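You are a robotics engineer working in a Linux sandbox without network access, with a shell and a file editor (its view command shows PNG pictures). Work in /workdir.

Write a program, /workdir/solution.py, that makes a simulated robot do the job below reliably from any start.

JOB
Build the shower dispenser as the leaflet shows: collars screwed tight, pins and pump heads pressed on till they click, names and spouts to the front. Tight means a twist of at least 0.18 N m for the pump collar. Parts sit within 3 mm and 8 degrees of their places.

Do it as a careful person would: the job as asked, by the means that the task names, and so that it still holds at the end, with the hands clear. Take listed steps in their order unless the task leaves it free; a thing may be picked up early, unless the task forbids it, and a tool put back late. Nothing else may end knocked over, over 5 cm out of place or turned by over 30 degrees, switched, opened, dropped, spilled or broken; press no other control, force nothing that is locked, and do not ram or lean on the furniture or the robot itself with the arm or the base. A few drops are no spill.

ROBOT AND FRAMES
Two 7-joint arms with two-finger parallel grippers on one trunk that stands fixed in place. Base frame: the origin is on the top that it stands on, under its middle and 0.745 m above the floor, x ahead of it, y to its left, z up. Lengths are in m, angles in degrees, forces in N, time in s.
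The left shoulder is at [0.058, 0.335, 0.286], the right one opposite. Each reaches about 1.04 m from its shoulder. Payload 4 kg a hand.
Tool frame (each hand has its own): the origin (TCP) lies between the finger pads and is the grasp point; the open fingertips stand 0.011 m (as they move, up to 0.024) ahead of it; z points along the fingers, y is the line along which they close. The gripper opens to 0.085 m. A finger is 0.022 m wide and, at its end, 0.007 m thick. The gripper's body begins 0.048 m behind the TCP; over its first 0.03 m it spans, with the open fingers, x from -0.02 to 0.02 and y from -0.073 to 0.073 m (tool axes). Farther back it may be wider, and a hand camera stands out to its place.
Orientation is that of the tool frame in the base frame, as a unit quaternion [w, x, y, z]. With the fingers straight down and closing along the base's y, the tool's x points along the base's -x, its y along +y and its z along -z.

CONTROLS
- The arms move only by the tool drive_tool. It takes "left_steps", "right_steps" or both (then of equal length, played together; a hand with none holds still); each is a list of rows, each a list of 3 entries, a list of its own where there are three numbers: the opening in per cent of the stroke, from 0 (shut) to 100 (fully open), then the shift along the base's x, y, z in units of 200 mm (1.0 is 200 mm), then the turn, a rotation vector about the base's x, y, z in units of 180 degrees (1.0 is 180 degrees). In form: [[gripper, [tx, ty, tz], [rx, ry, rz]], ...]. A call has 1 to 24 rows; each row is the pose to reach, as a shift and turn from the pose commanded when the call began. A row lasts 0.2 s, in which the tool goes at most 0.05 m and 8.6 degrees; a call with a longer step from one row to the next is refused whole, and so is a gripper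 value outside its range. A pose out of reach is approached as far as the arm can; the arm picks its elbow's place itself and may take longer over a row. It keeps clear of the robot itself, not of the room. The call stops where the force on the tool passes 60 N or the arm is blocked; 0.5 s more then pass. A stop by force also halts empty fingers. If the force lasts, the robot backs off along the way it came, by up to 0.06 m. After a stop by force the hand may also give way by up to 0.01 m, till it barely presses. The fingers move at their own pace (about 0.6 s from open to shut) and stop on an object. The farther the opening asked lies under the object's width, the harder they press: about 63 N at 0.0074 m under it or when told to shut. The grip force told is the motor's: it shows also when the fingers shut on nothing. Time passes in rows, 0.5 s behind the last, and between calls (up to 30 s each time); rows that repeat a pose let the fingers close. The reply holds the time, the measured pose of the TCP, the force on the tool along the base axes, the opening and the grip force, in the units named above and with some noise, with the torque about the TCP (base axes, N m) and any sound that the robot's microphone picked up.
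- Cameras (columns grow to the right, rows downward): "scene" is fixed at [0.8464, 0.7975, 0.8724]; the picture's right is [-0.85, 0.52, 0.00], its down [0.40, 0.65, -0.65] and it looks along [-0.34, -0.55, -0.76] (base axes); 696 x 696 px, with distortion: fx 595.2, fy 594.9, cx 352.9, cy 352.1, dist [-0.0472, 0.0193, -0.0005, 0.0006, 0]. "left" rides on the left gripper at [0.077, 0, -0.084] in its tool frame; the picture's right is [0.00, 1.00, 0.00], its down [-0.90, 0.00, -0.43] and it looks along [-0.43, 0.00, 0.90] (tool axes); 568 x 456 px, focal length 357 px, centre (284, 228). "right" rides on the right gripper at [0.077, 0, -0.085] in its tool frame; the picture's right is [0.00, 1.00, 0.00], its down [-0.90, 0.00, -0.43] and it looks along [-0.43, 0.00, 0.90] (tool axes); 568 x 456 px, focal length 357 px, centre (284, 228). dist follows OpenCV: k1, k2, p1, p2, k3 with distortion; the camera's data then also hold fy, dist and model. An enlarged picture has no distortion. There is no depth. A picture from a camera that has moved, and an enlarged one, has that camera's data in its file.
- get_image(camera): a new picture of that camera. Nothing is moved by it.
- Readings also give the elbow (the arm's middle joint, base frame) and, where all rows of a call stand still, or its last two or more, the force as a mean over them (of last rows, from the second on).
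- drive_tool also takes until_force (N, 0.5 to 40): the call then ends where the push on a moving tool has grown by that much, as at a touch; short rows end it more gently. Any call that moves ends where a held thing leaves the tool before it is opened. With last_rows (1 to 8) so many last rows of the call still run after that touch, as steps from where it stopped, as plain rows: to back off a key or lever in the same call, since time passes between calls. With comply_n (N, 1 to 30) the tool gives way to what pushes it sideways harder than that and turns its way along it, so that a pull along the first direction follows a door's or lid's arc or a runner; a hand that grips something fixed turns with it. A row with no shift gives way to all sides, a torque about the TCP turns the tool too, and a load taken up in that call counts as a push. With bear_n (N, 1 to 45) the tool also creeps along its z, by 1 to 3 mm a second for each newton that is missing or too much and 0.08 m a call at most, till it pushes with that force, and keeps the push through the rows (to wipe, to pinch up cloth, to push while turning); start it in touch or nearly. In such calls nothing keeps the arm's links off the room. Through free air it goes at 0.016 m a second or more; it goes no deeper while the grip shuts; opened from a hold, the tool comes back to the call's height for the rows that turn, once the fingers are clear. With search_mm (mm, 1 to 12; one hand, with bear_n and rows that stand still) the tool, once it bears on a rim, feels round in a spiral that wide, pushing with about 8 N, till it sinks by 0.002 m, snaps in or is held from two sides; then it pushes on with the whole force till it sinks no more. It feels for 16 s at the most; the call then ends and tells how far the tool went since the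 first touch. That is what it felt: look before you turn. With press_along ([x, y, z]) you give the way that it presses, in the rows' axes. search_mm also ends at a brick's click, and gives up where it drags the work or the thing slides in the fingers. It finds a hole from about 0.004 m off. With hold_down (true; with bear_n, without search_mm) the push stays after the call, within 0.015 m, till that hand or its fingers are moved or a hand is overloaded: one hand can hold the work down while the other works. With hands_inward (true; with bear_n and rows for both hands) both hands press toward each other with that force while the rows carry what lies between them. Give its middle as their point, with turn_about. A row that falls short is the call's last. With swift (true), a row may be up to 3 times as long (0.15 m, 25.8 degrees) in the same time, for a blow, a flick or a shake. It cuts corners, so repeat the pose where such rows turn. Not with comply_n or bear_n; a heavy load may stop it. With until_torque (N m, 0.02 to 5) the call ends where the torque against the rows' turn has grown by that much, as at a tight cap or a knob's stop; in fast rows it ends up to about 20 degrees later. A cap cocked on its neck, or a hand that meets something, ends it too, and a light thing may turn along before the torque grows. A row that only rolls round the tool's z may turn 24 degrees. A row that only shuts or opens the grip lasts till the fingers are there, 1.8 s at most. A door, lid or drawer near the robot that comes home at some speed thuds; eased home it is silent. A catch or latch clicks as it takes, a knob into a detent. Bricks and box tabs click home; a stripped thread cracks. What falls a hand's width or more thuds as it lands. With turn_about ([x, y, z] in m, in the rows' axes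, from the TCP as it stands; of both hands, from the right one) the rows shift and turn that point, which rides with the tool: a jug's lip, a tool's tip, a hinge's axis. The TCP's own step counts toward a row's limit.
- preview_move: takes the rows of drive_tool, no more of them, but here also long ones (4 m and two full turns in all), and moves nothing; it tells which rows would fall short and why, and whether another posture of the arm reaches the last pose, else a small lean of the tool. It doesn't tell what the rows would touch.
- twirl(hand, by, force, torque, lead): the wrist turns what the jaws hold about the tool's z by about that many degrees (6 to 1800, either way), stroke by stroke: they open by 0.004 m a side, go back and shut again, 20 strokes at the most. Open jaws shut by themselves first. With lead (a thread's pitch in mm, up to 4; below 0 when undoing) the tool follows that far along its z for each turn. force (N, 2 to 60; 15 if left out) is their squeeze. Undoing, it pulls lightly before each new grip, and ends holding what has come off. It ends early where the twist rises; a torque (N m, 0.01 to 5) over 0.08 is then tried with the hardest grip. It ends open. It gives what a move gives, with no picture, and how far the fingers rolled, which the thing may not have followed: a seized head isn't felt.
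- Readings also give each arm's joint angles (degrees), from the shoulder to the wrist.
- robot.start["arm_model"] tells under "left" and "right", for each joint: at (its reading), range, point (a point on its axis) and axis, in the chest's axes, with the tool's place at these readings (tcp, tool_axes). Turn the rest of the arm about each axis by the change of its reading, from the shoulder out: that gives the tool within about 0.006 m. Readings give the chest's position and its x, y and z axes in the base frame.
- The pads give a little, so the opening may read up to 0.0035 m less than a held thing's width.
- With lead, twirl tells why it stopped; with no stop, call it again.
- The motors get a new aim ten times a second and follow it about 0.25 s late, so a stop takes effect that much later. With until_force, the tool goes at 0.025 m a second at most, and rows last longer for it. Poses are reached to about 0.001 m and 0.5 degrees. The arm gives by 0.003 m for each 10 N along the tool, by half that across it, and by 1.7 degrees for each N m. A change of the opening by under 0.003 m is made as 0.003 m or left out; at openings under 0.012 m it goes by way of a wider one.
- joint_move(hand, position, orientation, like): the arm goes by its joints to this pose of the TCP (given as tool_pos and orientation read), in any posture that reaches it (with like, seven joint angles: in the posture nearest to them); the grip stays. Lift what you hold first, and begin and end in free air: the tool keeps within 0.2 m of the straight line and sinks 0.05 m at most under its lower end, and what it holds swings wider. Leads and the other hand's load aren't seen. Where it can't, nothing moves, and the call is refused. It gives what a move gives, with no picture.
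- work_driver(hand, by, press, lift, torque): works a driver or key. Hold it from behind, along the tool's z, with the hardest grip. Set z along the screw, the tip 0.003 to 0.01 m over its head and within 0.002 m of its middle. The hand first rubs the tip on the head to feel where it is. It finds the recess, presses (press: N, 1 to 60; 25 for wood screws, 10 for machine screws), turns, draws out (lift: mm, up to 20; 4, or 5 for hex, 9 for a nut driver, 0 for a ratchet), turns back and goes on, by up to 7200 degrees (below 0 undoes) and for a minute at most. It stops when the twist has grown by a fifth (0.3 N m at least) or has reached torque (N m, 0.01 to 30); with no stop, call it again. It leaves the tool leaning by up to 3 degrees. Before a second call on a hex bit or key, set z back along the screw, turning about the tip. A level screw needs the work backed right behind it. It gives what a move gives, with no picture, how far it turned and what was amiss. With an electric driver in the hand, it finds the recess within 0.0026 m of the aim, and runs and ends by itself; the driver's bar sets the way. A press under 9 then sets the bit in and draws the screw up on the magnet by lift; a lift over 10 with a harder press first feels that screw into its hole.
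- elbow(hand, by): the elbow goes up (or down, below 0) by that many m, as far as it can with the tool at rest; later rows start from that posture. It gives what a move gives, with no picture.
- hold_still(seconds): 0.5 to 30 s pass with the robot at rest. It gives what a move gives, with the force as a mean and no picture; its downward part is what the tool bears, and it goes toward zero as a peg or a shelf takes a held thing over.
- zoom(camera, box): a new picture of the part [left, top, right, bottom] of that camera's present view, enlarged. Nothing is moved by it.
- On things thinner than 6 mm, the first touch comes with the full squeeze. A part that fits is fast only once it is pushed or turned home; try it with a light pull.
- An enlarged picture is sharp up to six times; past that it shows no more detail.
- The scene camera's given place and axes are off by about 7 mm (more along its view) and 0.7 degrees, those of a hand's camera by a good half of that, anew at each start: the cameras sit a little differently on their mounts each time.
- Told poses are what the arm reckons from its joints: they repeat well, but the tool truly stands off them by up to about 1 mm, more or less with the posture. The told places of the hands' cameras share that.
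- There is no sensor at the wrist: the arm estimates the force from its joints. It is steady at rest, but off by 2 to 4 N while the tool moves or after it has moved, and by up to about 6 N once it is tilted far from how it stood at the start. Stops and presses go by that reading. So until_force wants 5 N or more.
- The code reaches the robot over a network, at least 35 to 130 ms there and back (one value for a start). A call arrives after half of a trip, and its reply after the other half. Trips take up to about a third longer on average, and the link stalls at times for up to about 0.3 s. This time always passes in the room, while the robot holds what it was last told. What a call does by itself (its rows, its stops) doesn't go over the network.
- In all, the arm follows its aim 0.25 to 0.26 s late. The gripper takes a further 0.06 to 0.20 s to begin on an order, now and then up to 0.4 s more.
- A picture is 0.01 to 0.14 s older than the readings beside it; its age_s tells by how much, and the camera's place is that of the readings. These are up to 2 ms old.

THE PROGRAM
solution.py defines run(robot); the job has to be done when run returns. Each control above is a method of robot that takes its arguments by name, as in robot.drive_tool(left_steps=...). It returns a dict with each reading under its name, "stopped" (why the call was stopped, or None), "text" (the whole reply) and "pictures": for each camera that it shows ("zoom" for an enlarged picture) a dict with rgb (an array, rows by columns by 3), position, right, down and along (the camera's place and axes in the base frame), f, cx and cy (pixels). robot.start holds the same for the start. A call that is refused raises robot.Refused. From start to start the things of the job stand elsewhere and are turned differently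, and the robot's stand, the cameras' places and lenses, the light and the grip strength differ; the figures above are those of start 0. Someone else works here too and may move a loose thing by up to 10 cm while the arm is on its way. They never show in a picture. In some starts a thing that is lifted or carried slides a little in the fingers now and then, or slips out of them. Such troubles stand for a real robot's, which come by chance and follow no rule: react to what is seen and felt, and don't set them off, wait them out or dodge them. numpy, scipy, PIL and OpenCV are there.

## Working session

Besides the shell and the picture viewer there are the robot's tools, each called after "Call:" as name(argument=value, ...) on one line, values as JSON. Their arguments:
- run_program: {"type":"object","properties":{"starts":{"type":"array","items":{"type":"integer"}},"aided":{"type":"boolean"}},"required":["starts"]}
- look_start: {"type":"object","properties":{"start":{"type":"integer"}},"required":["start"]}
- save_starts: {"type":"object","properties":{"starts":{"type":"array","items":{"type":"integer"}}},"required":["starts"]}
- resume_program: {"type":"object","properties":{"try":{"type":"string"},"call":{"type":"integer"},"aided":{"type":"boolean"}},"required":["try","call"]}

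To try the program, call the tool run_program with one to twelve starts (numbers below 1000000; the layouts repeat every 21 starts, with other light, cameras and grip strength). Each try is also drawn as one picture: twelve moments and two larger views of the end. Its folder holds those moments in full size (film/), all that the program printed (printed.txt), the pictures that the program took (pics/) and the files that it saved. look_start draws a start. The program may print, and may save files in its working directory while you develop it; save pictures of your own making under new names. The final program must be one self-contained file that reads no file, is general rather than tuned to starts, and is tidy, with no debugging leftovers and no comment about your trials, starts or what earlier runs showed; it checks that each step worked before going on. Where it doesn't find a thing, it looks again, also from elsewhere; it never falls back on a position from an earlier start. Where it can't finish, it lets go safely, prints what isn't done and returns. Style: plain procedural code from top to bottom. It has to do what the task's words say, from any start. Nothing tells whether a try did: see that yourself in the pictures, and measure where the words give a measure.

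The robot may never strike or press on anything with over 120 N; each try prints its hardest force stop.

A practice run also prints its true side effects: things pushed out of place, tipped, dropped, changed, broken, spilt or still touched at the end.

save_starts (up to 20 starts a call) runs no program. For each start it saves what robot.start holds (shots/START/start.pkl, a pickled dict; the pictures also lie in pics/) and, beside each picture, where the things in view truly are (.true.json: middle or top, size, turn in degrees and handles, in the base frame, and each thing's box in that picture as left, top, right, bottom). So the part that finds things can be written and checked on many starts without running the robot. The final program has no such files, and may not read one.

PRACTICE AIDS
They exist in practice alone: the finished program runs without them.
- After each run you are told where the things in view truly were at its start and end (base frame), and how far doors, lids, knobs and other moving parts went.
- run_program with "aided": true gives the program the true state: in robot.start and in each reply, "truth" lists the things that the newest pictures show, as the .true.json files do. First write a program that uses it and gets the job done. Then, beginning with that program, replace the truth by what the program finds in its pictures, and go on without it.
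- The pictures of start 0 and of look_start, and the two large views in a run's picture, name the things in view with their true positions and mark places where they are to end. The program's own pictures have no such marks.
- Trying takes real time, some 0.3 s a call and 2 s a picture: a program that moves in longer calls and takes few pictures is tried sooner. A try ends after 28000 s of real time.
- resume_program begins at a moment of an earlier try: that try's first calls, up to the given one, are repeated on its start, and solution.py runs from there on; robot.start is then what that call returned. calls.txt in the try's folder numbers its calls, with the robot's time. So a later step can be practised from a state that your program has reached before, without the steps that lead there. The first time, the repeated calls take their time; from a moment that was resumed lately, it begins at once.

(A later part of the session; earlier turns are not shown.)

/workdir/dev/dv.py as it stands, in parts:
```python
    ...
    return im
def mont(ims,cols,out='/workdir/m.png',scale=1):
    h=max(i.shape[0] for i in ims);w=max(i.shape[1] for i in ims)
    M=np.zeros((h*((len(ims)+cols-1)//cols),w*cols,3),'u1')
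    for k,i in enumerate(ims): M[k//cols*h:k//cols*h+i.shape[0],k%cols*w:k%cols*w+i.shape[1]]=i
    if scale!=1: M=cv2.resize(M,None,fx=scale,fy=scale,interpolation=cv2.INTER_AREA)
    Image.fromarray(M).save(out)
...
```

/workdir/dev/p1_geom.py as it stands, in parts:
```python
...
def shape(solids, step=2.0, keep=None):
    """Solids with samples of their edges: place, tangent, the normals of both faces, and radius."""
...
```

Call:
run_program(starts=[100,101,102,103,104,105,106,107,108,109,110,111])

```text
start 100: the program ran to its end; ended at 1563 s after 953 calls; force stops 0; side effects: none; picture: runs/026_start100/film.png
truly, at the start (base frame, m): refill bottle middle [0.25, -0.104, 0.064], turned 45.0 degrees; name plate middle [0.337, -0.307, 0.027], turned 45.0 degrees; dosing pump middle [0.555, 0.202, 0.078], turned 45.0 degrees; refill bottle middle [0.148, -0.174, 0.064], turned 136.0 degrees; name plate middle [0.453, -0.191, 0.027], turned 45.0 degrees; dosing pump middle [0.613, 0.26, 0.078], turned 45.0 degrees; refill bottle middle [0.32, 0.013, 0.064], turned 146.0 degrees; name plate middle [0.395, -0.249, 0.027], turned 45.0 degrees; dosing pump middle [0.671, 0.317, 0.078], turned 45.0 degrees; locking bar middle [0.566, -0.057, 0.025], turned 45.0 degrees; drip trough middle [0.296, -0.154, 0.02], turned 45.0 degrees; drip grid middle [0.348, -0.206, 0.023], turned 45.0 degrees; pump collar middle [0.601, 0.156, 0.022], turned 45.0 degrees; pump head middle [0.663, 0.116, 0.021], turned -122.0 degrees; pump collar middle [0.676, 0.206, 0.022], turned 141.0 degrees; pump head middle [0.715, 0.158, 0.021], turned 45.0 degrees
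truly, at the end (base frame, m): refill bottle middle [0.413, 0.009, 0.07], turned 45.0 degrees; name plate middle [0.433, -0.012, 0.039], turned 45.0 degrees; dosing pump middle [0.5, 0.096, 0.09], turned 46.0 degrees; refill bottle middle [0.456, 0.053, 0.07], turned 135.0 degrees; name plate middle [0.478, 0.032, 0.039], turned 45.0 degrees; dosing pump middle [0.457, 0.053, 0.09], turned 15.0 degrees; refill bottle middle [0.5, 0.097, 0.07], turned 135.0 degrees; name plate middle [0.521, 0.075, 0.039], turned 45.0 degrees; dosing pump middle [0.413, 0.009, 0.09], turned 48.0 degrees; locking bar middle [0.456, 0.053, 0.104], turned 45.0 degrees; drip trough middle [0.498, 0.011, 0.026], turned 45.0 degrees; drip grid middle [0.498, 0.011, 0.032], turned 45.0 degrees; pump collar middle [0.5, 0.097, 0.117], turned 33.0 degrees; pump head middle [0.426, -0.004, 0.153], turned 46.0 degrees; pump collar middle [0.413, 0.009, 0.117], turned 123.0 degrees; pump head middle [0.47, 0.04, 0.152], turned 46.0 degrees
Not done: head of the blue bottle

start 101: the program ran to its end; ended at 1335 s after 834 calls; force stops 0; side effects: none; picture: runs/026_start101/film.png
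truly, at the start (base frame, m): refill bottle middle [0.45, -0.047, 0.064], turned 90.0 degrees; name plate middle [0.655, -0.129, 0.027], turned 90.0 degrees; dosing pump middle [0.45, 0.385, 0.078], turned 90.0 degrees; refill bottle middle [0.434, -0.16, 0.064], turned 161.0 degrees; name plate middle [0.655, 0.035, 0.027], turned 90.0 degrees; dosing pump middle [0.45, 0.467, 0.078], turned 90.0 degrees; refill bottle middle [0.45, 0.035, 0.064], turned 90.0 degrees; name plate middle [0.655, -0.047, 0.027], turned 90.0 degrees; dosing pump middle [0.45, 0.549, 0.078], turned 90.0 degrees; locking bar middle [0.64, 0.21, 0.025], turned 90.0 degrees; drip trough middle [0.532, -0.121, 0.02], turned 89.0 degrees; drip grid middle [0.592, -0.05, 0.023], turned 90.0 degrees; pump collar middle [0.515, 0.385, 0.022], turned 90.0 degrees; pump head middle [0.594, 0.385, 0.021], turned 90.0 degrees; pump collar middle [0.507, 0.453, 0.022], turned 1.0 degrees; pump head middle [0.594, 0.467, 0.021], turned 90.0 degrees
truly, at the end (base frame, m): refill bottle middle [0.484, 0.147, 0.07], turned 90.0 degrees; name plate middle [0.515, 0.148, 0.039], turned 90.0 degrees; dosing pump middle [0.485, 0.271, 0.09], turned 60.0 degrees; refill bottle middle [0.485, 0.209, 0.07], turned 180.0 degrees; name plate middle [0.515, 0.209, 0.039], turned 90.0 degrees; dosing pump middle [0.484, 0.148, 0.09], turned 33.0 degrees; refill bottle middle [0.485, 0.271, 0.07], turned 90.0 degrees; name plate middle [0.515, 0.271, 0.039], turned 89.0 degrees; dosing pump middle [0.485, 0.209, 0.09], turned 23.0 degrees; locking bar middle [0.485, 0.209, 0.104], turned 90.0 degrees; drip trough middle [0.545, 0.21, 0.026], turned 90.0 degrees; drip grid middle [0.545, 0.209, 0.032],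 turned 90.0 degrees; pump collar middle [0.485, 0.209, 0.117], turned 47.0 degrees; pump head middle [0.503, 0.148, 0.153], turned 90.0 degrees; pump collar middle [0.485, 0.271, 0.117], turned -39.0 degrees; pump head middle [0.503, 0.209, 0.153], turned 90.0 degrees
The dispenser is built.

start 102: the program ran to its end; ended at 1426 s after 876 calls; force stops 0; side effects: none; picture: runs/026_start102/film.png
truly, at the start (base frame, m): refill bottle middle [0.44, -0.122, 0.064], turned -81.0 degrees; name plate middle [0.655, -0.129, 0.027], turned 90.0 degrees; dosing pump middle [0.45, 0.385, 0.078], turned 90.0 degrees; refill bottle middle [0.613, -0.251, 0.022], turned -142.0 degrees; name plate middle [0.655, 0.035, 0.027], turned 90.0 degrees; dosing pump middle [0.45, 0.467, 0.078], turned 90.0 degrees; refill bottle middle [0.416, 0.155, 0.064], turned 166.0 degrees; name plate middle [0.655, -0.047, 0.027], turned 90.0 degrees; dosing pump middle [0.45, 0.549, 0.078], turned 90.0 degrees; locking bar middle [0.64, 0.21, 0.025], turned 90.0 degrees; drip trough middle [0.518, -0.05, 0.02], turned 90.0 degrees; drip grid middle [0.592, -0.05, 0.023], turned 90.0 degrees; pump collar middle [0.495, 0.392, 0.022], turned -96.0 degrees; pump head middle [0.61, 0.392, 0.021], turned 78.0 degrees; pump collar middle [0.515, 0.467, 0.022], turned 90.0 degrees; pump head middle [0.594, 0.467, 0.021], turned 90.0 degrees
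truly, at the end (base frame, m): refill bottle middle [0.485, 0.148, 0.07], turned 0.0 degrees; name plate middle [0.515, 0.148, 0.039], turned 90.0 degrees; dosing pump middle [0.485, 0.147, 0.09], turned 59.0 degrees; refill bottle middle [0.486, 0.21, 0.07], turned 0.0 degrees; name plate middle [0.515, 0.21, 0.039], turned 90.0 degrees; dosing pump middle [0.486, 0.21, 0.09], turned 26.0 degrees; refill bottle middle [0.486, 0.273, 0.07], turned -90.0 degrees; name plate middle [0.515, 0.272, 0.039], turned 90.0 degrees; dosing pump middle [0.485, 0.273, 0.091], turned 87.0 degrees; locking bar middle [0.486, 0.21, 0.104], turned 90.0 degrees; drip trough middle [0.546, 0.209, 0.026], turned 90.0 degrees; drip grid middle [0.546, 0.209, 0.032], turned 90.0 degrees; pump collar middle [0.485, 0.148, 0.117], turned -141.0 degrees; pump head middle [0.504, 0.273, 0.153], turned 90.0 degrees; pump collar middle [0.486, 0.273, 0.117], turned 78.0 degrees; pump head middle [0.505, 0.21, 0.153], turned 89.0 degrees
The dispenser is built.

start 103: the program ran to its end; ended at 1309 s after 834 calls; force stops 0; side effects: none; picture: runs/026_start103/film.png
truly, at the start (base frame, m): refill bottle middle [0.221, -0.055, 0.064], turned -30.0 degrees; name plate middle [0.301, -0.272, 0.027], turned 45.0 degrees; dosing pump middle [0.52, 0.237, 0.078], turned 45.0 degrees; refill bottle middle [0.127, -0.112, 0.064], turned 134.0 degrees; name plate middle [0.417, -0.156, 0.027], turned 45.0 degrees; dosing pump middle [0.578, 0.295, 0.078], turned 45.0 degrees; refill bottle middle [0.272, -0.011, 0.064], turned 45.0 degrees; name plate middle [0.359, -0.214, 0.027], turned 45.0 degrees; dosing pump middle [0.636, 0.353, 0.078], turned 45.0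 degrees; locking bar middle [0.53, -0.021, 0.025], turned 45.0 degrees; drip trough middle [0.26, -0.119, 0.02], turned 45.0 degrees; drip grid middle [0.313, -0.171, 0.023], turned 45.0 degrees; pump collar middle [0.566, 0.191, 0.022], turned 45.0 degrees; pump head middle [0.621, 0.135, 0.021], turned 45.0 degrees; pump collar middle [0.616, 0.26, 0.022], turned 57.0 degrees; pump head middle [0.679, 0.193, 0.021], turned 45.0 degrees
truly, at the end (base frame, m): refill bottle middle [0.377, 0.044, 0.07], turned -45.0 degrees; name plate middle [0.398, 0.023, 0.039], turned 45.0 degrees; dosing pump middle [0.465, 0.132, 0.09], turned 16.0 degrees; refill bottle middle [0.421, 0.089, 0.07], turned 134.0 degrees; name plate middle [0.442, 0.067, 0.039], turned 45.0 degrees; dosing pump middle [0.377, 0.044, 0.09], turned 15.0 degrees; refill bottle middle [0.464, 0.132, 0.07], turned 45.0 degrees; name plate middle [0.486, 0.111, 0.039], turned 45.0 degrees; dosing pump middle [0.422, 0.088, 0.09], turned -9.0 degrees; locking bar middle [0.421, 0.088, 0.104], turned 45.0 degrees; drip trough middle [0.463, 0.045, 0.026], turned -135.0 degrees; drip grid middle [0.463, 0.044, 0.032], turned 45.0 degrees; pump collar middle [0.377, 0.044, 0.117], turned 34.0 degrees; pump head middle [0.478, 0.119, 0.153], turned 44.0 degrees; pump collar middle [0.464, 0.132, 0.117], turned 46.0 degrees; pump head middle [0.435, 0.075, 0.154], turned 44.0 degrees
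The dispenser is built.

start 104: the program ran to its end; ended at 1254 s after 806 calls; force stops 0; side effects: none; picture: runs/026_start104/film.png
truly, at the start (base frame, m): refill bottle middle [0.194, -0.079, 0.064], turned -145.0 degrees; name plate middle [0.301, -0.272, 0.027], turned 45.0 degrees; dosing pump middle [0.52, 0.237, 0.078], turned 45.0 degrees; refill bottle middle [0.004, -0.101, 0.022], turned -116.0 degrees; name plate middle [0.417, -0.156, 0.027], turned 45.0 degrees; dosing pump middle [0.578, 0.295, 0.078], turned 45.0 degrees; refill bottle middle [0.272, -0.011, 0.064], turned 45.0 degrees; name plate middle [0.359, -0.214, 0.027], turned 45.0 degrees; dosing pump middle [0.636, 0.353, 0.078], turned 45.0 degrees; locking bar middle [0.53, -0.021, 0.025], turned 45.0 degrees; drip trough middle [0.26, -0.119, 0.02], turned 45.0 degrees; drip grid middle [0.313, -0.171, 0.023], turned 45.0 degrees; pump collar middle [0.572, 0.179, 0.022], turned -4.0 degrees; pump head middle [0.621, 0.135, 0.021], turned 45.0 degrees; pump collar middle [0.624, 0.249, 0.022], turned 45.0 degrees; pump head middle [0.661, 0.21, 0.021], turned 138.0 degrees
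truly, at the end (base frame, m): refill bottle middle [0.377, 0.045, 0.07], turned -135.0 degrees; name plate middle [0.398, 0.023, 0.039], turned 45.0 degrees; dosing pump middle [0.421, 0.09, 0.09], turned 17.0 degrees; refill bottle middle [0.42, 0.089, 0.07], turned -135.0 degrees; name plate middle [0.442, 0.067, 0.039], turned 45.0 degrees; dosing pump middle [0.465, 0.132, 0.09], turned 16.0 degrees; refill bottle middle [0.464, 0.133, 0.07], turned 45.0 degrees; name plate middle [0.486, 0.111, 0.039], turned 45.0 degrees; dosing pump middle [0.377, 0.044, 0.09], turned -2.0 degrees; locking bar middle [0.421, 0.088, 0.104], turned 45.0 degrees; drip trough middle [0.463, 0.046, 0.026], turned 45.0 degrees; drip grid middle [0.463, 0.046, 0.032], turned 45.0 degrees; pump collar middle [0.464, 0.133, 0.117], turned -15.0 degrees; pump head middle [0.39, 0.03, 0.153], turned 43.0 degrees; pump collar middle [0.377, 0.045, 0.117], turned -24.0 degrees; pump head middle [0.478, 0.119, 0.153], turned 45.0 degrees
The dispenser is built.

start 105: the program ran to its end; ended at 1127 s after 762 calls; force stops 0; side effects: none; picture: runs/026_start105/film.png
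truly, at the start (base frame, m): refill bottle middle [0.4, 0.018, 0.064], turned 21.0 degrees; name plate middle [0.605, -0.079, 0.027], turned 90.0 degrees; dosing pump middle [0.4, 0.435, 0.078], turned 90.0 degrees; refill bottle middle [0.427, -0.202, 0.022], turned -21.0 degrees; name plate middle [0.605, 0.085, 0.027], turned 90.0 degrees; dosing pump middle [0.4, 0.517, 0.078], turned 90.0 degrees; refill bottle middle [0.4, 0.085, 0.064], turned 90.0 degrees; name plate middle [0.605, 0.003, 0.027], turned 90.0 degrees; dosing pump middle [0.4, 0.599, 0.078], turned 90.0 degrees; locking bar middle [0.59, 0.26, 0.025], turned 90.0 degrees; drip trough middle [0.468, 0.0, 0.02], turned 90.0 degrees; drip grid middle [0.572, -0.016, 0.023], turned -90.0 degrees; pump collar middle [0.482, 0.44, 0.022], turned -175.0 degrees; pump head middle [0.544, 0.435, 0.021], turned 90.0 degrees; pump collar middle [0.465, 0.517, 0.022], turned 90.0 degrees; pump head middle [0.544, 0.517, 0.021], turned 90.0 degrees
truly, at the end (base frame, m): refill bottle middle [0.435, 0.199, 0.07], turned 0.0 degrees; name plate middle [0.464, 0.199, 0.039], turned 90.0 degrees; dosing pump middle [0.435, 0.323, 0.09], turned 60.0 degrees; refill bottle middle [0.435, 0.261, 0.07], turned 180.0 degrees; name plate middle [0.465, 0.261, 0.039], turned 89.0 degrees; dosing pump middle [0.435, 0.262, 0.09], turned 31.0 degrees; refill bottle middle [0.435, 0.323, 0.07], turned 180.0 degrees; name plate middle [0.465, 0.323, 0.039], turned 90.0 degrees; dosing pump middle [0.435, 0.198, 0.09], turned 63.0 degrees; locking bar middle [0.435, 0.261, 0.104], turned 90.0 degrees; drip trough middle [0.495, 0.26, 0.026], turned 90.0 degrees; drip grid middle [0.496, 0.26, 0.032], turned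 -90.0 degrees; pump collar middle [0.435, 0.323, 0.117], turned 145.0 degrees; pump head middle [0.454, 0.262, 0.153], turned 90.0 degrees; pump collar middle [0.435, 0.261, 0.117], turned 49.0 degrees; pump head middle [0.454, 0.198, 0.153], turned 90.0 degrees
The dispenser is built.

start 106: the simulator could not run this start; take another

start 107: the program ran to its end; ended at 1377 s after 893 calls; force stops 0; side effects: none; picture: runs/026_start107/film.png
truly, at the start (base frame, m): refill bottle middle [0.214, -0.069, 0.064], turned 45.0 degrees; name plate middle [0.301, -0.272, 0.027], turned 45.0 degrees; dosing pump middle [0.52, 0.237, 0.078], turned 45.0 degrees; refill bottle middle [0.107, -0.228, 0.022], turned 156.0 degrees; name plate middle [0.417, -0.156, 0.027], turned 45.0 degrees; dosing pump middle [0.578, 0.295, 0.078], turned 45.0 degrees; refill bottle middle [0.353, 0.118, 0.064], turned 52.0 degrees; name plate middle [0.359, -0.214, 0.027], turned 45.0 degrees; dosing pump middle [0.636, 0.353, 0.078], turned 45.0 degrees; locking bar middle [0.53, -0.021, 0.025], turned 45.0 degrees; drip trough middle [0.26, -0.119, 0.02], turned 45.0 degrees; drip grid middle [0.313, -0.171, 0.023], turned 45.0 degrees; pump collar middle [0.566, 0.191, 0.022], turned 45.0 degrees; pump head middle [0.621, 0.135, 0.021], turned 45.0 degrees; pump collar middle [0.641, 0.242, 0.022], turned 129.0 degrees; pump head middle [0.679, 0.193, 0.021], turned 45.0 degrees
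truly, at the end (base frame, m): refill bottle middle [0.376, 0.045, 0.07], turned 45.0 degrees; name plate middle [0.398, 0.023, 0.039], turned 45.0 degrees; dosing pump middle [0.421, 0.088, 0.09], turned 14.0 degrees; refill bottle middle [0.421, 0.089, 0.07], turned 134.0 degrees; name plate middle [0.441, 0.067, 0.039], turned 45.0 degrees; dosing pump middle [0.377, 0.045, 0.09], turned -39.0 degrees; refill bottle middle [0.465, 0.132, 0.07], turned 135.0 degrees; name plate middle [0.486, 0.111, 0.039], turned 45.0 degrees; dosing pump middle [0.465, 0.131, 0.09], turned 50.0 degrees; locking bar middle [0.421, 0.089, 0.104], turned 45.0 degrees; drip trough middle [0.463, 0.045, 0.026], turned 45.0 degrees; drip grid middle [0.462, 0.045, 0.032], turned 45.0 degrees; pump collar middle [0.376, 0.045, 0.117], turned 5.0 degrees; pump head middle [0.389, 0.031, 0.153], turned 44.0 degrees; pump collar middle [0.421, 0.089, 0.117], turned 115.0 degrees; pump head middle [0.478, 0.118, 0.153], turned 44.0 degrees
The dispenser is built.

start 108: the program ran to its end; ended at 1326 s after 869 calls; force stops 0; side effects: none; picture: runs/026_start108/film.png
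truly, at the start (base frame, m): refill bottle middle [0.45, -0.047, 0.064], turned 90.0 degrees; name plate middle [0.655, -0.129, 0.027], turned 90.0 degrees; dosing pump middle [0.45, 0.385, 0.078], turned 90.0 degrees; refill bottle middle [0.501, -0.254, 0.022], turned -61.0 degrees; name plate middle [0.655, 0.035, 0.027], turned 90.0 degrees; dosing pump middle [0.45, 0.467, 0.078], turned 90.0 degrees; refill bottle middle [0.45, 0.035, 0.064], turned 90.0 degrees; name plate middle [0.655, -0.047, 0.027], turned 90.0 degrees; dosing pump middle [0.45, 0.549, 0.078], turned 90.0 degrees; locking bar middle [0.64, 0.21, 0.025], turned 90.0 degrees; drip trough middle [0.512, -0.032, 0.02], turned 90.0 degrees; drip grid middle [0.588, -0.07, 0.023], turned 101.0 degrees; pump collar middle [0.498, 0.402, 0.022], turned -164.0 degrees; pump head middle [0.587, 0.39, 0.021], turned -93.0 degrees; pump collar middle [0.515, 0.467, 0.022], turned 90.0 degrees; pump head middle [0.594, 0.467, 0.021], turned 90.0 degrees
truly, at the end (base frame, m): refill bottle middle [0.486, 0.148, 0.07], turned 90.0 degrees; name plate middle [0.515, 0.147, 0.039], turned 90.0 degrees; dosing pump middle [0.487, 0.272, 0.09], turned 62.0 degrees; refill bottle middle [0.486, 0.211, 0.07], turned 0.0 degrees; name plate middle [0.516, 0.21, 0.039], turned 90.0 degrees; dosing pump middle [0.486, 0.21, 0.09], turned 33.0 degrees; refill bottle middle [0.486, 0.273, 0.07], turned 90.0 degrees; name plate middle [0.516, 0.272, 0.039], turned 90.0 degrees; dosing pump middle [0.486, 0.147, 0.09], turned -1.0 degrees; locking bar middle [0.486, 0.21, 0.104], turned 90.0 degrees; drip trough middle [0.545, 0.21, 0.026], turned 90.0 degrees; drip grid middle [0.545, 0.211, 0.032],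 turned 89.0 degrees; pump collar middle [0.486, 0.148, 0.117], turned 124.0 degrees; pump head middle [0.505, 0.272, 0.153], turned 90.0 degrees; pump collar middle [0.486, 0.273, 0.117], turned 49.0 degrees; pump head middle [0.504, 0.147, 0.153], turned 89.0 degrees
The dispenser is built.

start 109: the program ran to its end; ended at 1526 s after 1039 calls; force stops 0; side effects: none; picture: runs/026_start109/film.png
truly, at the start (base frame, m): refill bottle middle [0.216, -0.042, 0.064], turned 36.0 degrees; name plate middle [0.301, -0.272, 0.027], turned 45.0 degrees; dosing pump middle [0.52, 0.237, 0.078], turned 45.0 degrees; refill bottle middle [0.045, -0.184, 0.022], turned -81.0 degrees; name plate middle [0.417, -0.156, 0.027], turned 45.0 degrees; dosing pump middle [0.578, 0.295, 0.078], turned 45.0 degrees; refill bottle middle [0.279, 0.045, 0.064], turned -60.0 degrees; name plate middle [0.359, -0.214, 0.027], turned 45.0 degrees; dosing pump middle [0.636, 0.353, 0.078], turned 45.0 degrees; locking bar middle [0.53, -0.021, 0.025], turned 45.0 degrees; drip trough middle [0.26, -0.119, 0.02], turned 45.0 degrees; drip grid middle [0.313, -0.171, 0.023], turned 45.0 degrees; pump collar middle [0.566, 0.191, 0.022], turned 45.0 degrees; pump head middle [0.621, 0.135, 0.021], turned 45.0 degrees; pump collar middle [0.624, 0.249, 0.022], turned 45.0 degrees; pump head middle [0.679, 0.193, 0.021], turned 45.0 degrees
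truly, at the end (base frame, m): refill bottle middle [0.377, 0.044, 0.07], turned 45.0 degrees; name plate middle [0.399, 0.023, 0.039], turned 45.0 degrees; dosing pump middle [0.377, 0.045, 0.09], turned -16.0 degrees; refill bottle middle [0.422, 0.089, 0.07], turned 45.0 degrees; name plate middle [0.442, 0.067, 0.039], turned 44.0 degrees; dosing pump middle [0.422, 0.088, 0.09], turned 21.0 degrees; refill bottle middle [0.465, 0.132, 0.07], turned -45.0 degrees; name plate middle [0.486, 0.111, 0.039], turned 45.0 degrees; dosing pump middle [0.465, 0.133, 0.091], turned -6.0 degrees; locking bar middle [0.422, 0.088, 0.104], turned 45.0 degrees; drip trough middle [0.463, 0.046, 0.026], turned 45.0 degrees; drip grid middle [0.463, 0.046, 0.032], turned 45.0 degrees; pump collar middle [0.377, 0.044, 0.117], turned 33.0 degrees; pump head middle [0.478, 0.119, 0.153], turned 45.0 degrees; pump collar middle [0.465, 0.132, 0.117], turned 28.0 degrees; pump head middle [0.435, 0.075, 0.153], turned 45.0 degrees
The dispenser is built.

start 110: the program ran to its end; ended at 1268 s after 835 calls; force stops 0; side effects: none; picture: runs/026_start110/film.png
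truly, at the start (base frame, m): refill bottle middle [0.013, -0.177, 0.022], turned -64.0 degrees; name plate middle [0.301, -0.272, 0.027], turned 45.0 degrees; dosing pump middle [0.52, 0.237, 0.078], turned 45.0 degrees; refill bottle middle [0.193, -0.064, 0.064], turned 44.0 degrees; name plate middle [0.417, -0.156, 0.027], turned 45.0 degrees; dosing pump middle [0.578, 0.295, 0.078], turned 45.0 degrees; refill bottle middle [0.272, -0.011, 0.064], turned 45.0 degrees; name plate middle [0.359, -0.214, 0.027], turned 45.0 degrees; dosing pump middle [0.636, 0.353, 0.078], turned 45.0 degrees; locking bar middle [0.53, -0.021, 0.025], turned 45.0 degrees; drip trough middle [0.26, -0.119, 0.02], turned 45.0 degrees; drip grid middle [0.313, -0.171, 0.023], turned 45.0 degrees; pump collar middle [0.566, 0.191, 0.022], turned 45.0 degrees; pump head middle [0.621, 0.135, 0.021], turned 45.0 degrees; pump collar middle [0.612, 0.235, 0.022], turned 144.0 degrees; pump head middle [0.679, 0.193, 0.021], turned 45.0 degrees
truly, at the end (base frame, m): refill bottle middle [0.377, 0.045, 0.07], turned 135.0 degrees; name plate middle [0.398, 0.023, 0.039], turned 45.0 degrees; dosing pump middle [0.466, 0.133, 0.09], turned 48.0 degrees; refill bottle middle [0.422, 0.089, 0.07], turned 45.0 degrees; name plate middle [0.442, 0.068, 0.039], turned 45.0 degrees; dosing pump middle [0.378, 0.044, 0.09], turned -35.0 degrees; refill bottle middle [0.466, 0.133, 0.07], turned 45.0 degrees; name plate middle [0.487, 0.112, 0.039], turned 45.0 degrees; dosing pump middle [0.422, 0.089, 0.09], turned -12.0 degrees; locking bar middle [0.422, 0.089, 0.104], turned 45.0 degrees; drip trough middle [0.464, 0.046, 0.026], turned 45.0 degrees; drip grid middle [0.465,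 0.047, 0.032], turned 45.0 degrees; pump collar middle [0.377, 0.045, 0.117], turned 6.0 degrees; pump head middle [0.479, 0.12, 0.154], turned 45.0 degrees; pump collar middle [0.422, 0.089, 0.117], turned 105.0 degrees; pump head middle [0.39, 0.031, 0.153], turned 44.0 degrees
The dispenser is built.

start 111: the program ran to its end; ended at 1396 s after 926 calls; force stops 0; side effects: none; picture: runs/026_start111/film.png
truly, at the start (base frame, m): refill bottle middle [0.208, -0.047, 0.064], turned 17.0 degrees; name plate middle [0.301, -0.272, 0.027], turned 45.0 degrees; dosing pump middle [0.52, 0.237, 0.078], turned 45.0 degrees; refill bottle middle [0.075, -0.214, 0.022], turned 66.0 degrees; name plate middle [0.417, -0.156, 0.027], turned 45.0 degrees; dosing pump middle [0.578, 0.295, 0.078], turned 45.0 degrees; refill bottle middle [0.26, 0.018, 0.064], turned 88.0 degrees; name plate middle [0.359, -0.214, 0.027], turned 45.0 degrees; dosing pump middle [0.636, 0.353, 0.078], turned 45.0 degrees; locking bar middle [0.53, -0.021, 0.025], turned 45.0 degrees; drip trough middle [0.26, -0.119, 0.02], turned 45.0 degrees; drip grid middle [0.313, -0.171, 0.023], turned 45.0 degrees; pump collar middle [0.566, 0.191, 0.022], turned 45.0 degrees; pump head middle [0.623, 0.154, 0.021], turned -170.0 degrees; pump collar middle [0.624, 0.249, 0.022], turned 45.0 degrees; pump head middle [0.679, 0.193, 0.021], turned 45.0 degrees
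truly, at the end (base frame, m): refill bottle middle [0.377, 0.044, 0.07], turned 45.0 degrees; name plate middle [0.398, 0.023, 0.039], turned 45.0 degrees; dosing pump middle [0.466, 0.132, 0.09], turned 19.0 degrees; refill bottle middle [0.421, 0.089, 0.07], turned 45.0 degrees; name plate middle [0.442, 0.067, 0.039], turned 45.0 degrees; dosing pump middle [0.377, 0.043, 0.09], turned 24.0 degrees; refill bottle middle [0.465, 0.132, 0.07], turned 135.0 degrees; name plate middle [0.486, 0.111, 0.039], turned 45.0 degrees; dosing pump middle [0.421, 0.089, 0.09], turned 18.0 degrees; locking bar middle [0.421, 0.088, 0.104], turned 45.0 degrees; drip trough middle [0.463, 0.046, 0.026], turned 45.0 degrees; drip grid middle [0.463, 0.046, 0.032], turned 45.0 degrees; pump collar middle [0.377, 0.044, 0.117], turned 34.0 degrees; pump head middle [0.479, 0.119, 0.153], turned 45.0 degrees; pump collar middle [0.421, 0.089, 0.117], turned 31.0 degrees; pump head middle [0.434, 0.076, 0.153], turned 45.0 degrees
The dispenser is built.
```

View /workdir/runs/026_start100/film.png

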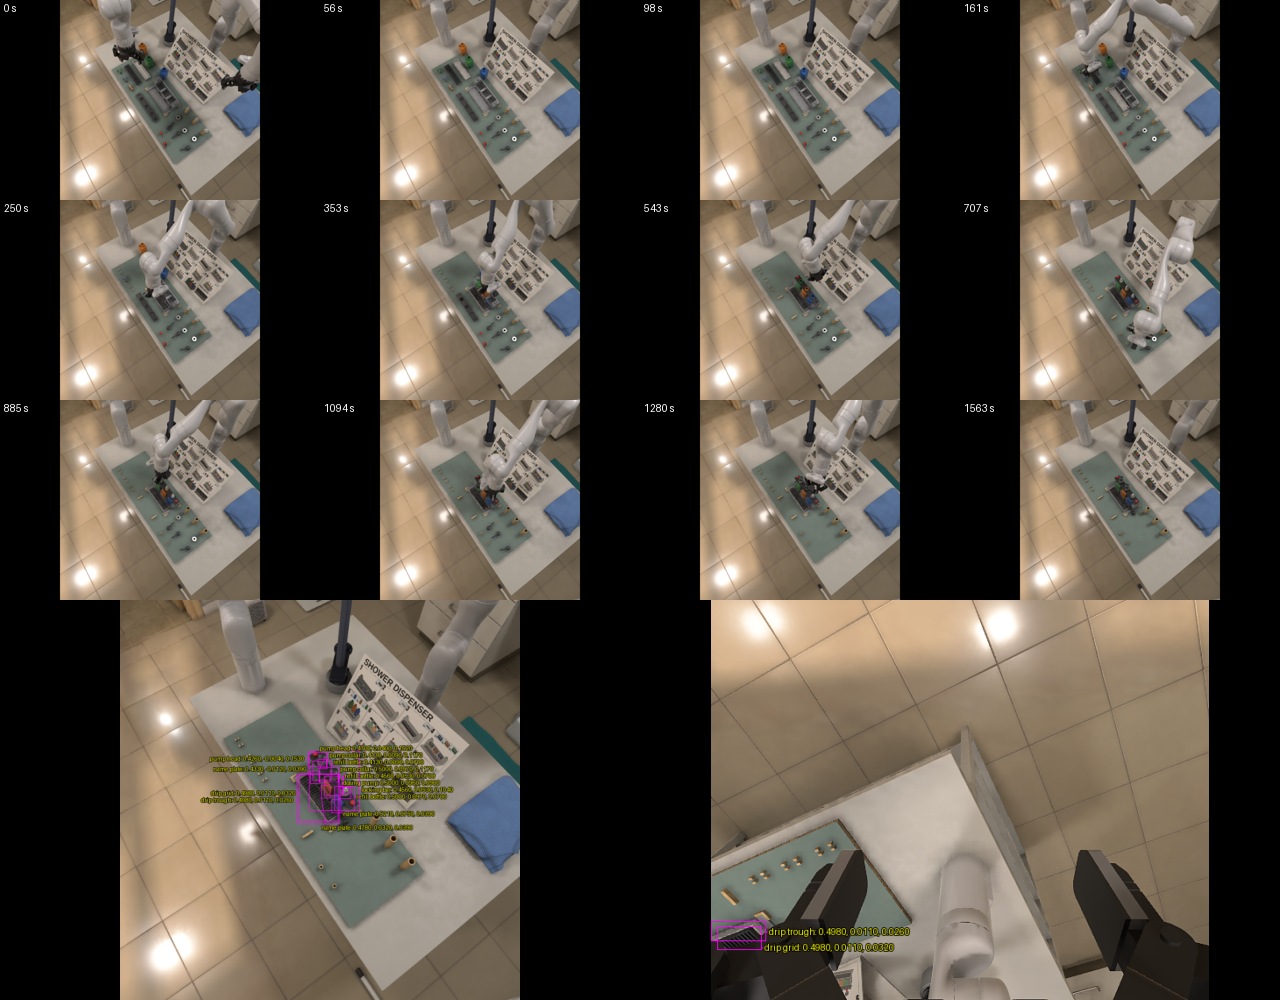

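```bash
cd /workdir; ls runs/026_start100 runs/026_start100/film; ls runs/026_start100/pics | wc -l; ls runs/026_start100/pics | tail -50 | tr '\n' ' '; tail -120 runs/026_start100/calls.txt | cut -c1-170
```

```text
runs/026_start100:
calls.txt
film
film.png
pics
printed.txt
solution.py

runs/026_start100/film:
00_0s.png
01_56s.png
02_98s.png
03_161s.png
04_250s.png
05_353s.png
06_543s.png
07_707s.png
08_885s.png
09_1094s.png
10_1280s.png
11_1563s.png
556
949_zoom.json 949_zoom.png 950_zoom.json 950_zoom.png 951_zoom.json 951_zoom.png 952_zoom.json 952_zoom.png 954_zoom.json 954_zoom.png 959_zoom.json 959_zoom.png 962_zoom.json 962_zoom.png 965_zoom.json 965_zoom.png 968_zoom.json 968_zoom.png 971_zoom.json 971_zoom.png 974_zoom.json 974_zoom.png 975_zoom.json 975_zoom.png 977_zoom.json 977_zoom.png 978_zoom.json 978_zoom.png 979_zoom.json 979_zoom.png 980_zoom.json 980_zoom.png 981_zoom.json 981_zoom.png 982_zoom.json 982_zoom.png 983_zoom.json 983_zoom.png 984_zoom.json 984_zoom.png 985_zoom.json 985_zoom.png 991_zoom.json 991_zoom.png 994_zoom.json 994_zoom.png 997_zoom.json 997_zoom.png 998_zoom.json 998_zoom.png 834 1288.3 s drive_tool
835 1289.0 s drive_tool
836 1289.8 s drive_tool
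837 1290.6 s drive_tool
838 1291.4 s drive_tool
839 1292.3 s drive_tool
840 1293.3 s drive_tool
841 1294.3 s drive_tool
842 1295.3 s hold_still
843 1295.4 s zoom
844 1295.5 s zoom
845 1296.5 s drive_tool
846 1297.6 s hold_still
847 1297.7 s zoom
848 1300.1 s drive_tool
849 1301.4 s drive_tool
850 1302.5 s hold_still
851 1302.5 s zoom
852 1302.7 s zoom
853 1303.8 s drive_tool
854 1304.9 s hold_still
855 1305.0 s zoom
856 1308.3 s joint_move
857 1309.4 s hold_still
858 1309.5 s zoom
859 1309.6 s zoom
860 1310.6 s drive_tool
861 1311.7 s hold_still
862 1311.7 s zoom
863 1316.8 s joint_move
864 1317.9 s hold_still
865 1318.0 s zoom
866 1318.1 s zoom
867 1319.2 s drive_tool
868 1320.2 s hold_still
869 1320.3 s zoom
870 1321.5 s zoom
871 1321.6 s zoom
872 1322.7 s drive_tool
873 1323.7 s hold_still
874 1323.8 s zoom
875 1326.2 s drive_tool
876 1327.2 s drive_tool
877 1328.3 s hold_still
878 1328.3 s zoom
879 1328.5 s zoom
880 1329.5 s drive_tool
881 1330.5 s hold_still
882 1330.6 s zoom
883 1332.7 s drive_tool
884 1333.8 s hold_still
885 1333.9 s zoom
886 1336.5 s zoom
887 1337.9 s zoom
888 1338.7 s zoom
889 1342.4 s zoom
890 1345.6 s zoom
891 1347.1 s zoom
892 1350.5 s zoom
893 1351.6 s zoom
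894 1366.7 s joint_move
895 1367.7 s drive_tool
896 1369.3 s drive_tool
897 1370.4 s hold_still
898 1370.5 s zoom
899 1371.7 s drive_tool
900 1372.8 s hold_still
901 1372.9 s zoom
902 1373.9 s drive_tool
903 1395.8 s hold_still
904 1395.8 s zoom
905 1399.5 s drive_tool
906 1400.6 s hold_still
907 1400.7 s zoom
908 1401.9 s drive_tool
909 1403.0 s hold_still
910 1403.0 s zoom
911 1404.0 s drive_tool
912 1420.3 s hold_still
913 1420.4 s zoom
914 1422.3 s zoom
915 1423.9 s zoom
916 1424.2 s zoom
917 1426.4 s zoom
918 1429.0 s zoom
919 1431.0 s zoom
920 1432.4 s zoom
921 1438.7 s zoom
922 1447.4 s zoom
923 1457.1 s zoom
924 1463.3 s drive_tool
925 1464.3 s drive_tool
926 1470.6 s joint_move
927 1471.8 s drive_tool
928 1472.8 s hold_still
929 1472.9 s zoom
930 1474.1 s drive_tool
931 1475.2 s hold_still
932 1475.3 s zoom
933 1476.3 s drive_tool
934 1495.9 s hold_still
935 1496.0 s zoom
936 1496.1 s zoom
937 1497.2 s drive_tool
938 1498.3 s hold_still
939 1498.4 s zoom
940 1499.6 s drive_tool
941 1500.7 s hold_still
942 1500.8 s zoom
943 1501.8 s drive_tool
944 1522.4 s hold_still
945 1522.4 s zoom
946 1523.5 s zoom
947 1527.8 s zoom
948 1537.2 s zoom
949 1543.5 s zoom
950 1553.0 s zoom
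951 1557.6 s drive_tool
952 1560.2 s joint_move
953 1562.7 s joint_move
```

```bash
cd /workdir; cat > dev/pm.py <<'E'
"""pm.py RUN first last [cols scale]: montage of the program's own pictures (by order in pics/, negative from the end)"""
import sys,glob,re,cv2,numpy as np
fs=sorted(glob.glob('/workdir/runs/%s/pics/*_zoom.png'%sys.argv[1]),key=lambda f:int(f.split('/')[-1].split('_')[0]))
zs=[l.split()[0] for l in open('/workdir/runs/%s/calls.txt'%sys.argv[1]) if l.strip().endswith('zoom')]
a,b=int(sys.argv[2]),int(sys.argv[3]);cols=int(sys.argv[4]) if len(sys.argv)>4 else 4;sc=float(sys.argv[5]) if len(sys.argv)>5 else .6
ims=[]
for f,z in zip(fs[::-1],zs[::-1]):
    if a<=int(z)<=b:
        im=cv2.resize(cv2.imread(f),(int(568*sc),int(456*sc)),interpolation=cv2.INTER_AREA);cv2.putText(im,z,(4,16),0,.55,(0,255,255),2);ims.insert(0,im)
h,w=ims[0].shape[:2];M=np.zeros((h*-(-len(ims)//cols),w*cols,3),'u1')
for k,i in enumerate(ims):M[k//cols*h:k//cols*h+h,k%cols*w:k%cols*w+w]=i
cv2.imwrite('/workdir/m.png',M);print(len(fs),len(zs),len(ims))
E
sed -n 812,834p runs/026_start100/calls.txt | tr '\n' ';'; python dev/pm.py 026_start100 818 875 4 .65
```

```text
812 1264.5 s drive_tool;813 1265.5 s hold_still;814 1265.6 s zoom;815 1265.8 s zoom;816 1268.3 s drive_tool;817 1269.4 s hold_still;818 1269.5 s zoom;819 1271.6 s drive_tool;820 1273.2 s drive_tool;821 1274.4 s drive_tool;822 1275.2 s drive_tool;823 1278.8 s joint_move;824 1279.9 s hold_still;825 1280.0 s zoom;826 1280.1 s zoom;827 1282.0 s drive_tool;828 1283.6 s drive_tool;829 1284.4 s drive_tool;830 1285.2 s drive_tool;831 1285.9 s drive_tool;832 1286.7 s drive_tool;833 1287.5 s drive_tool;834 1288.3 s drive_tool;275 275 18
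```

View /workdir/m.png

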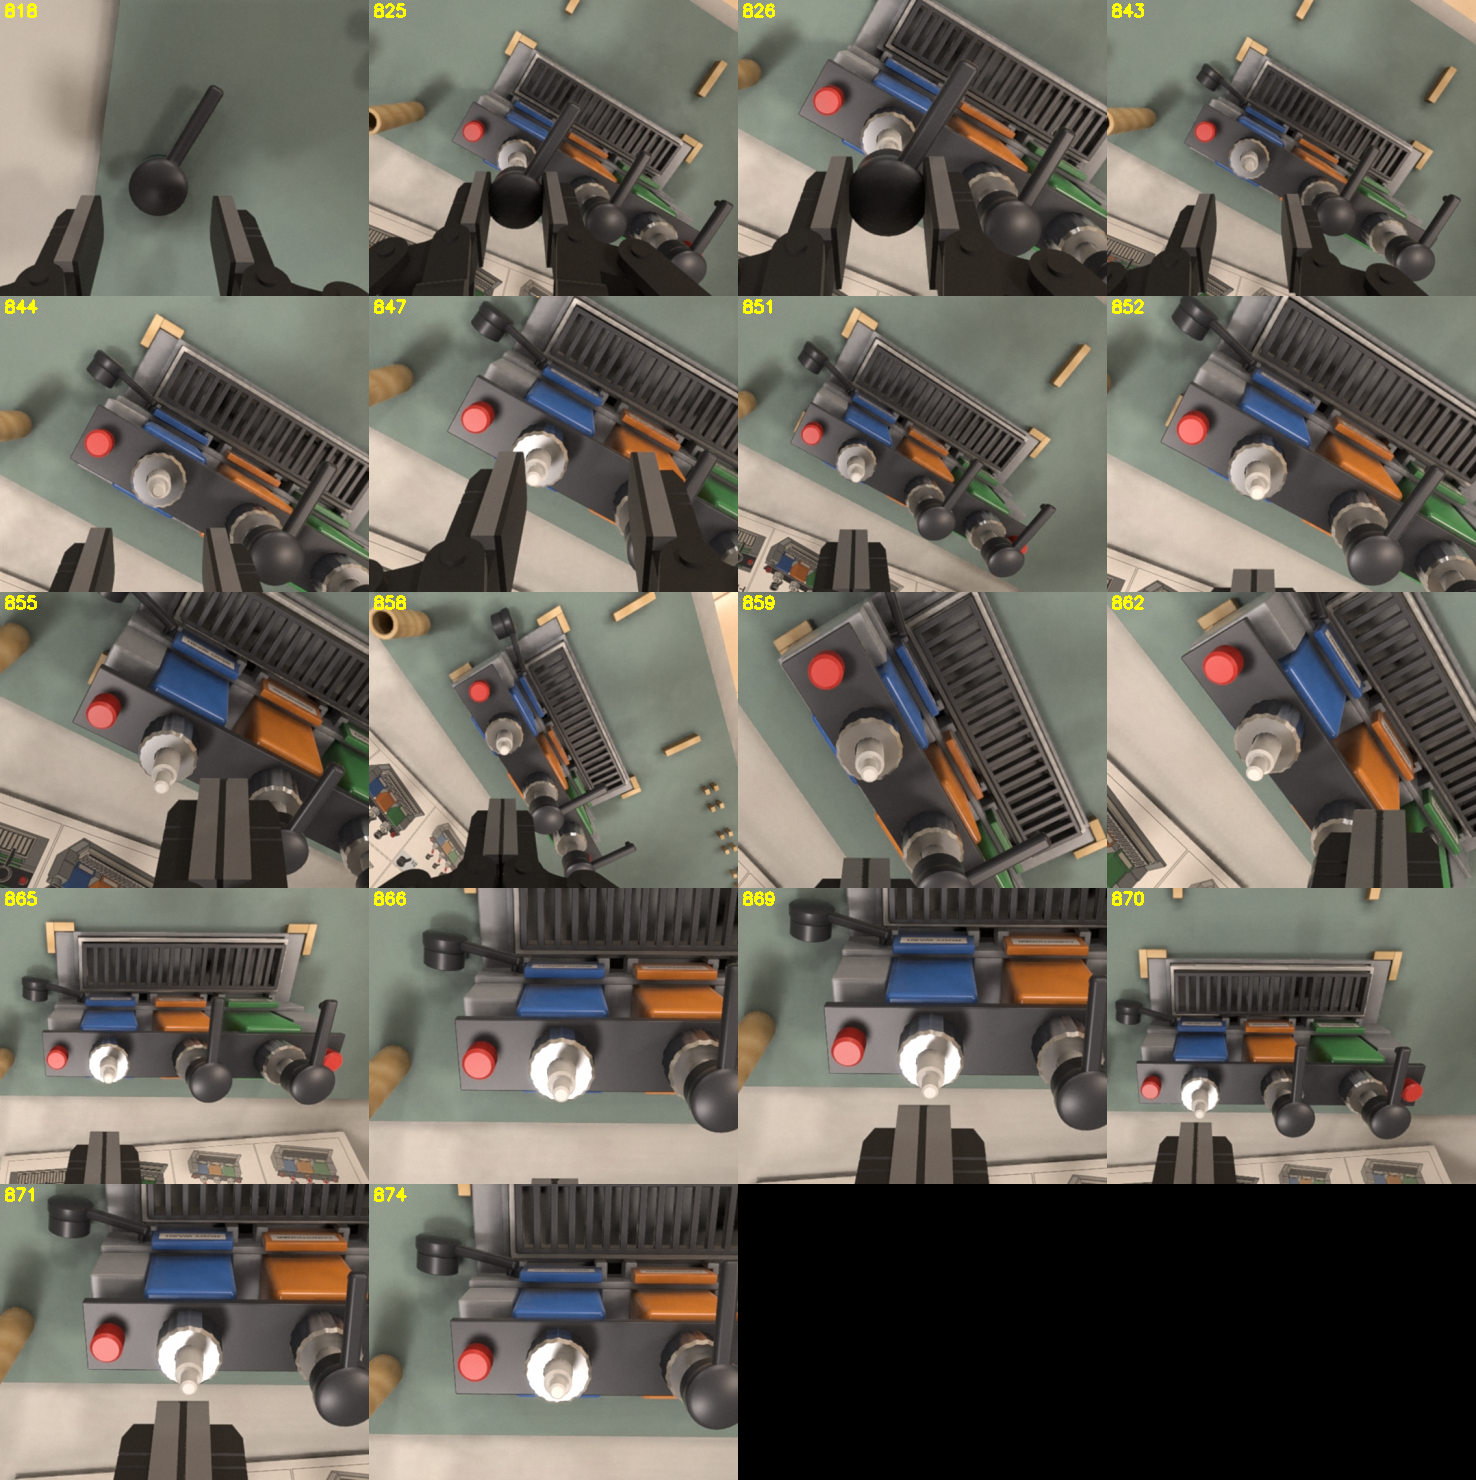

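```bash
cd /workdir; python dev/pm.py 026_start100 878 953 6 .45
```

```text
275 275 40
```

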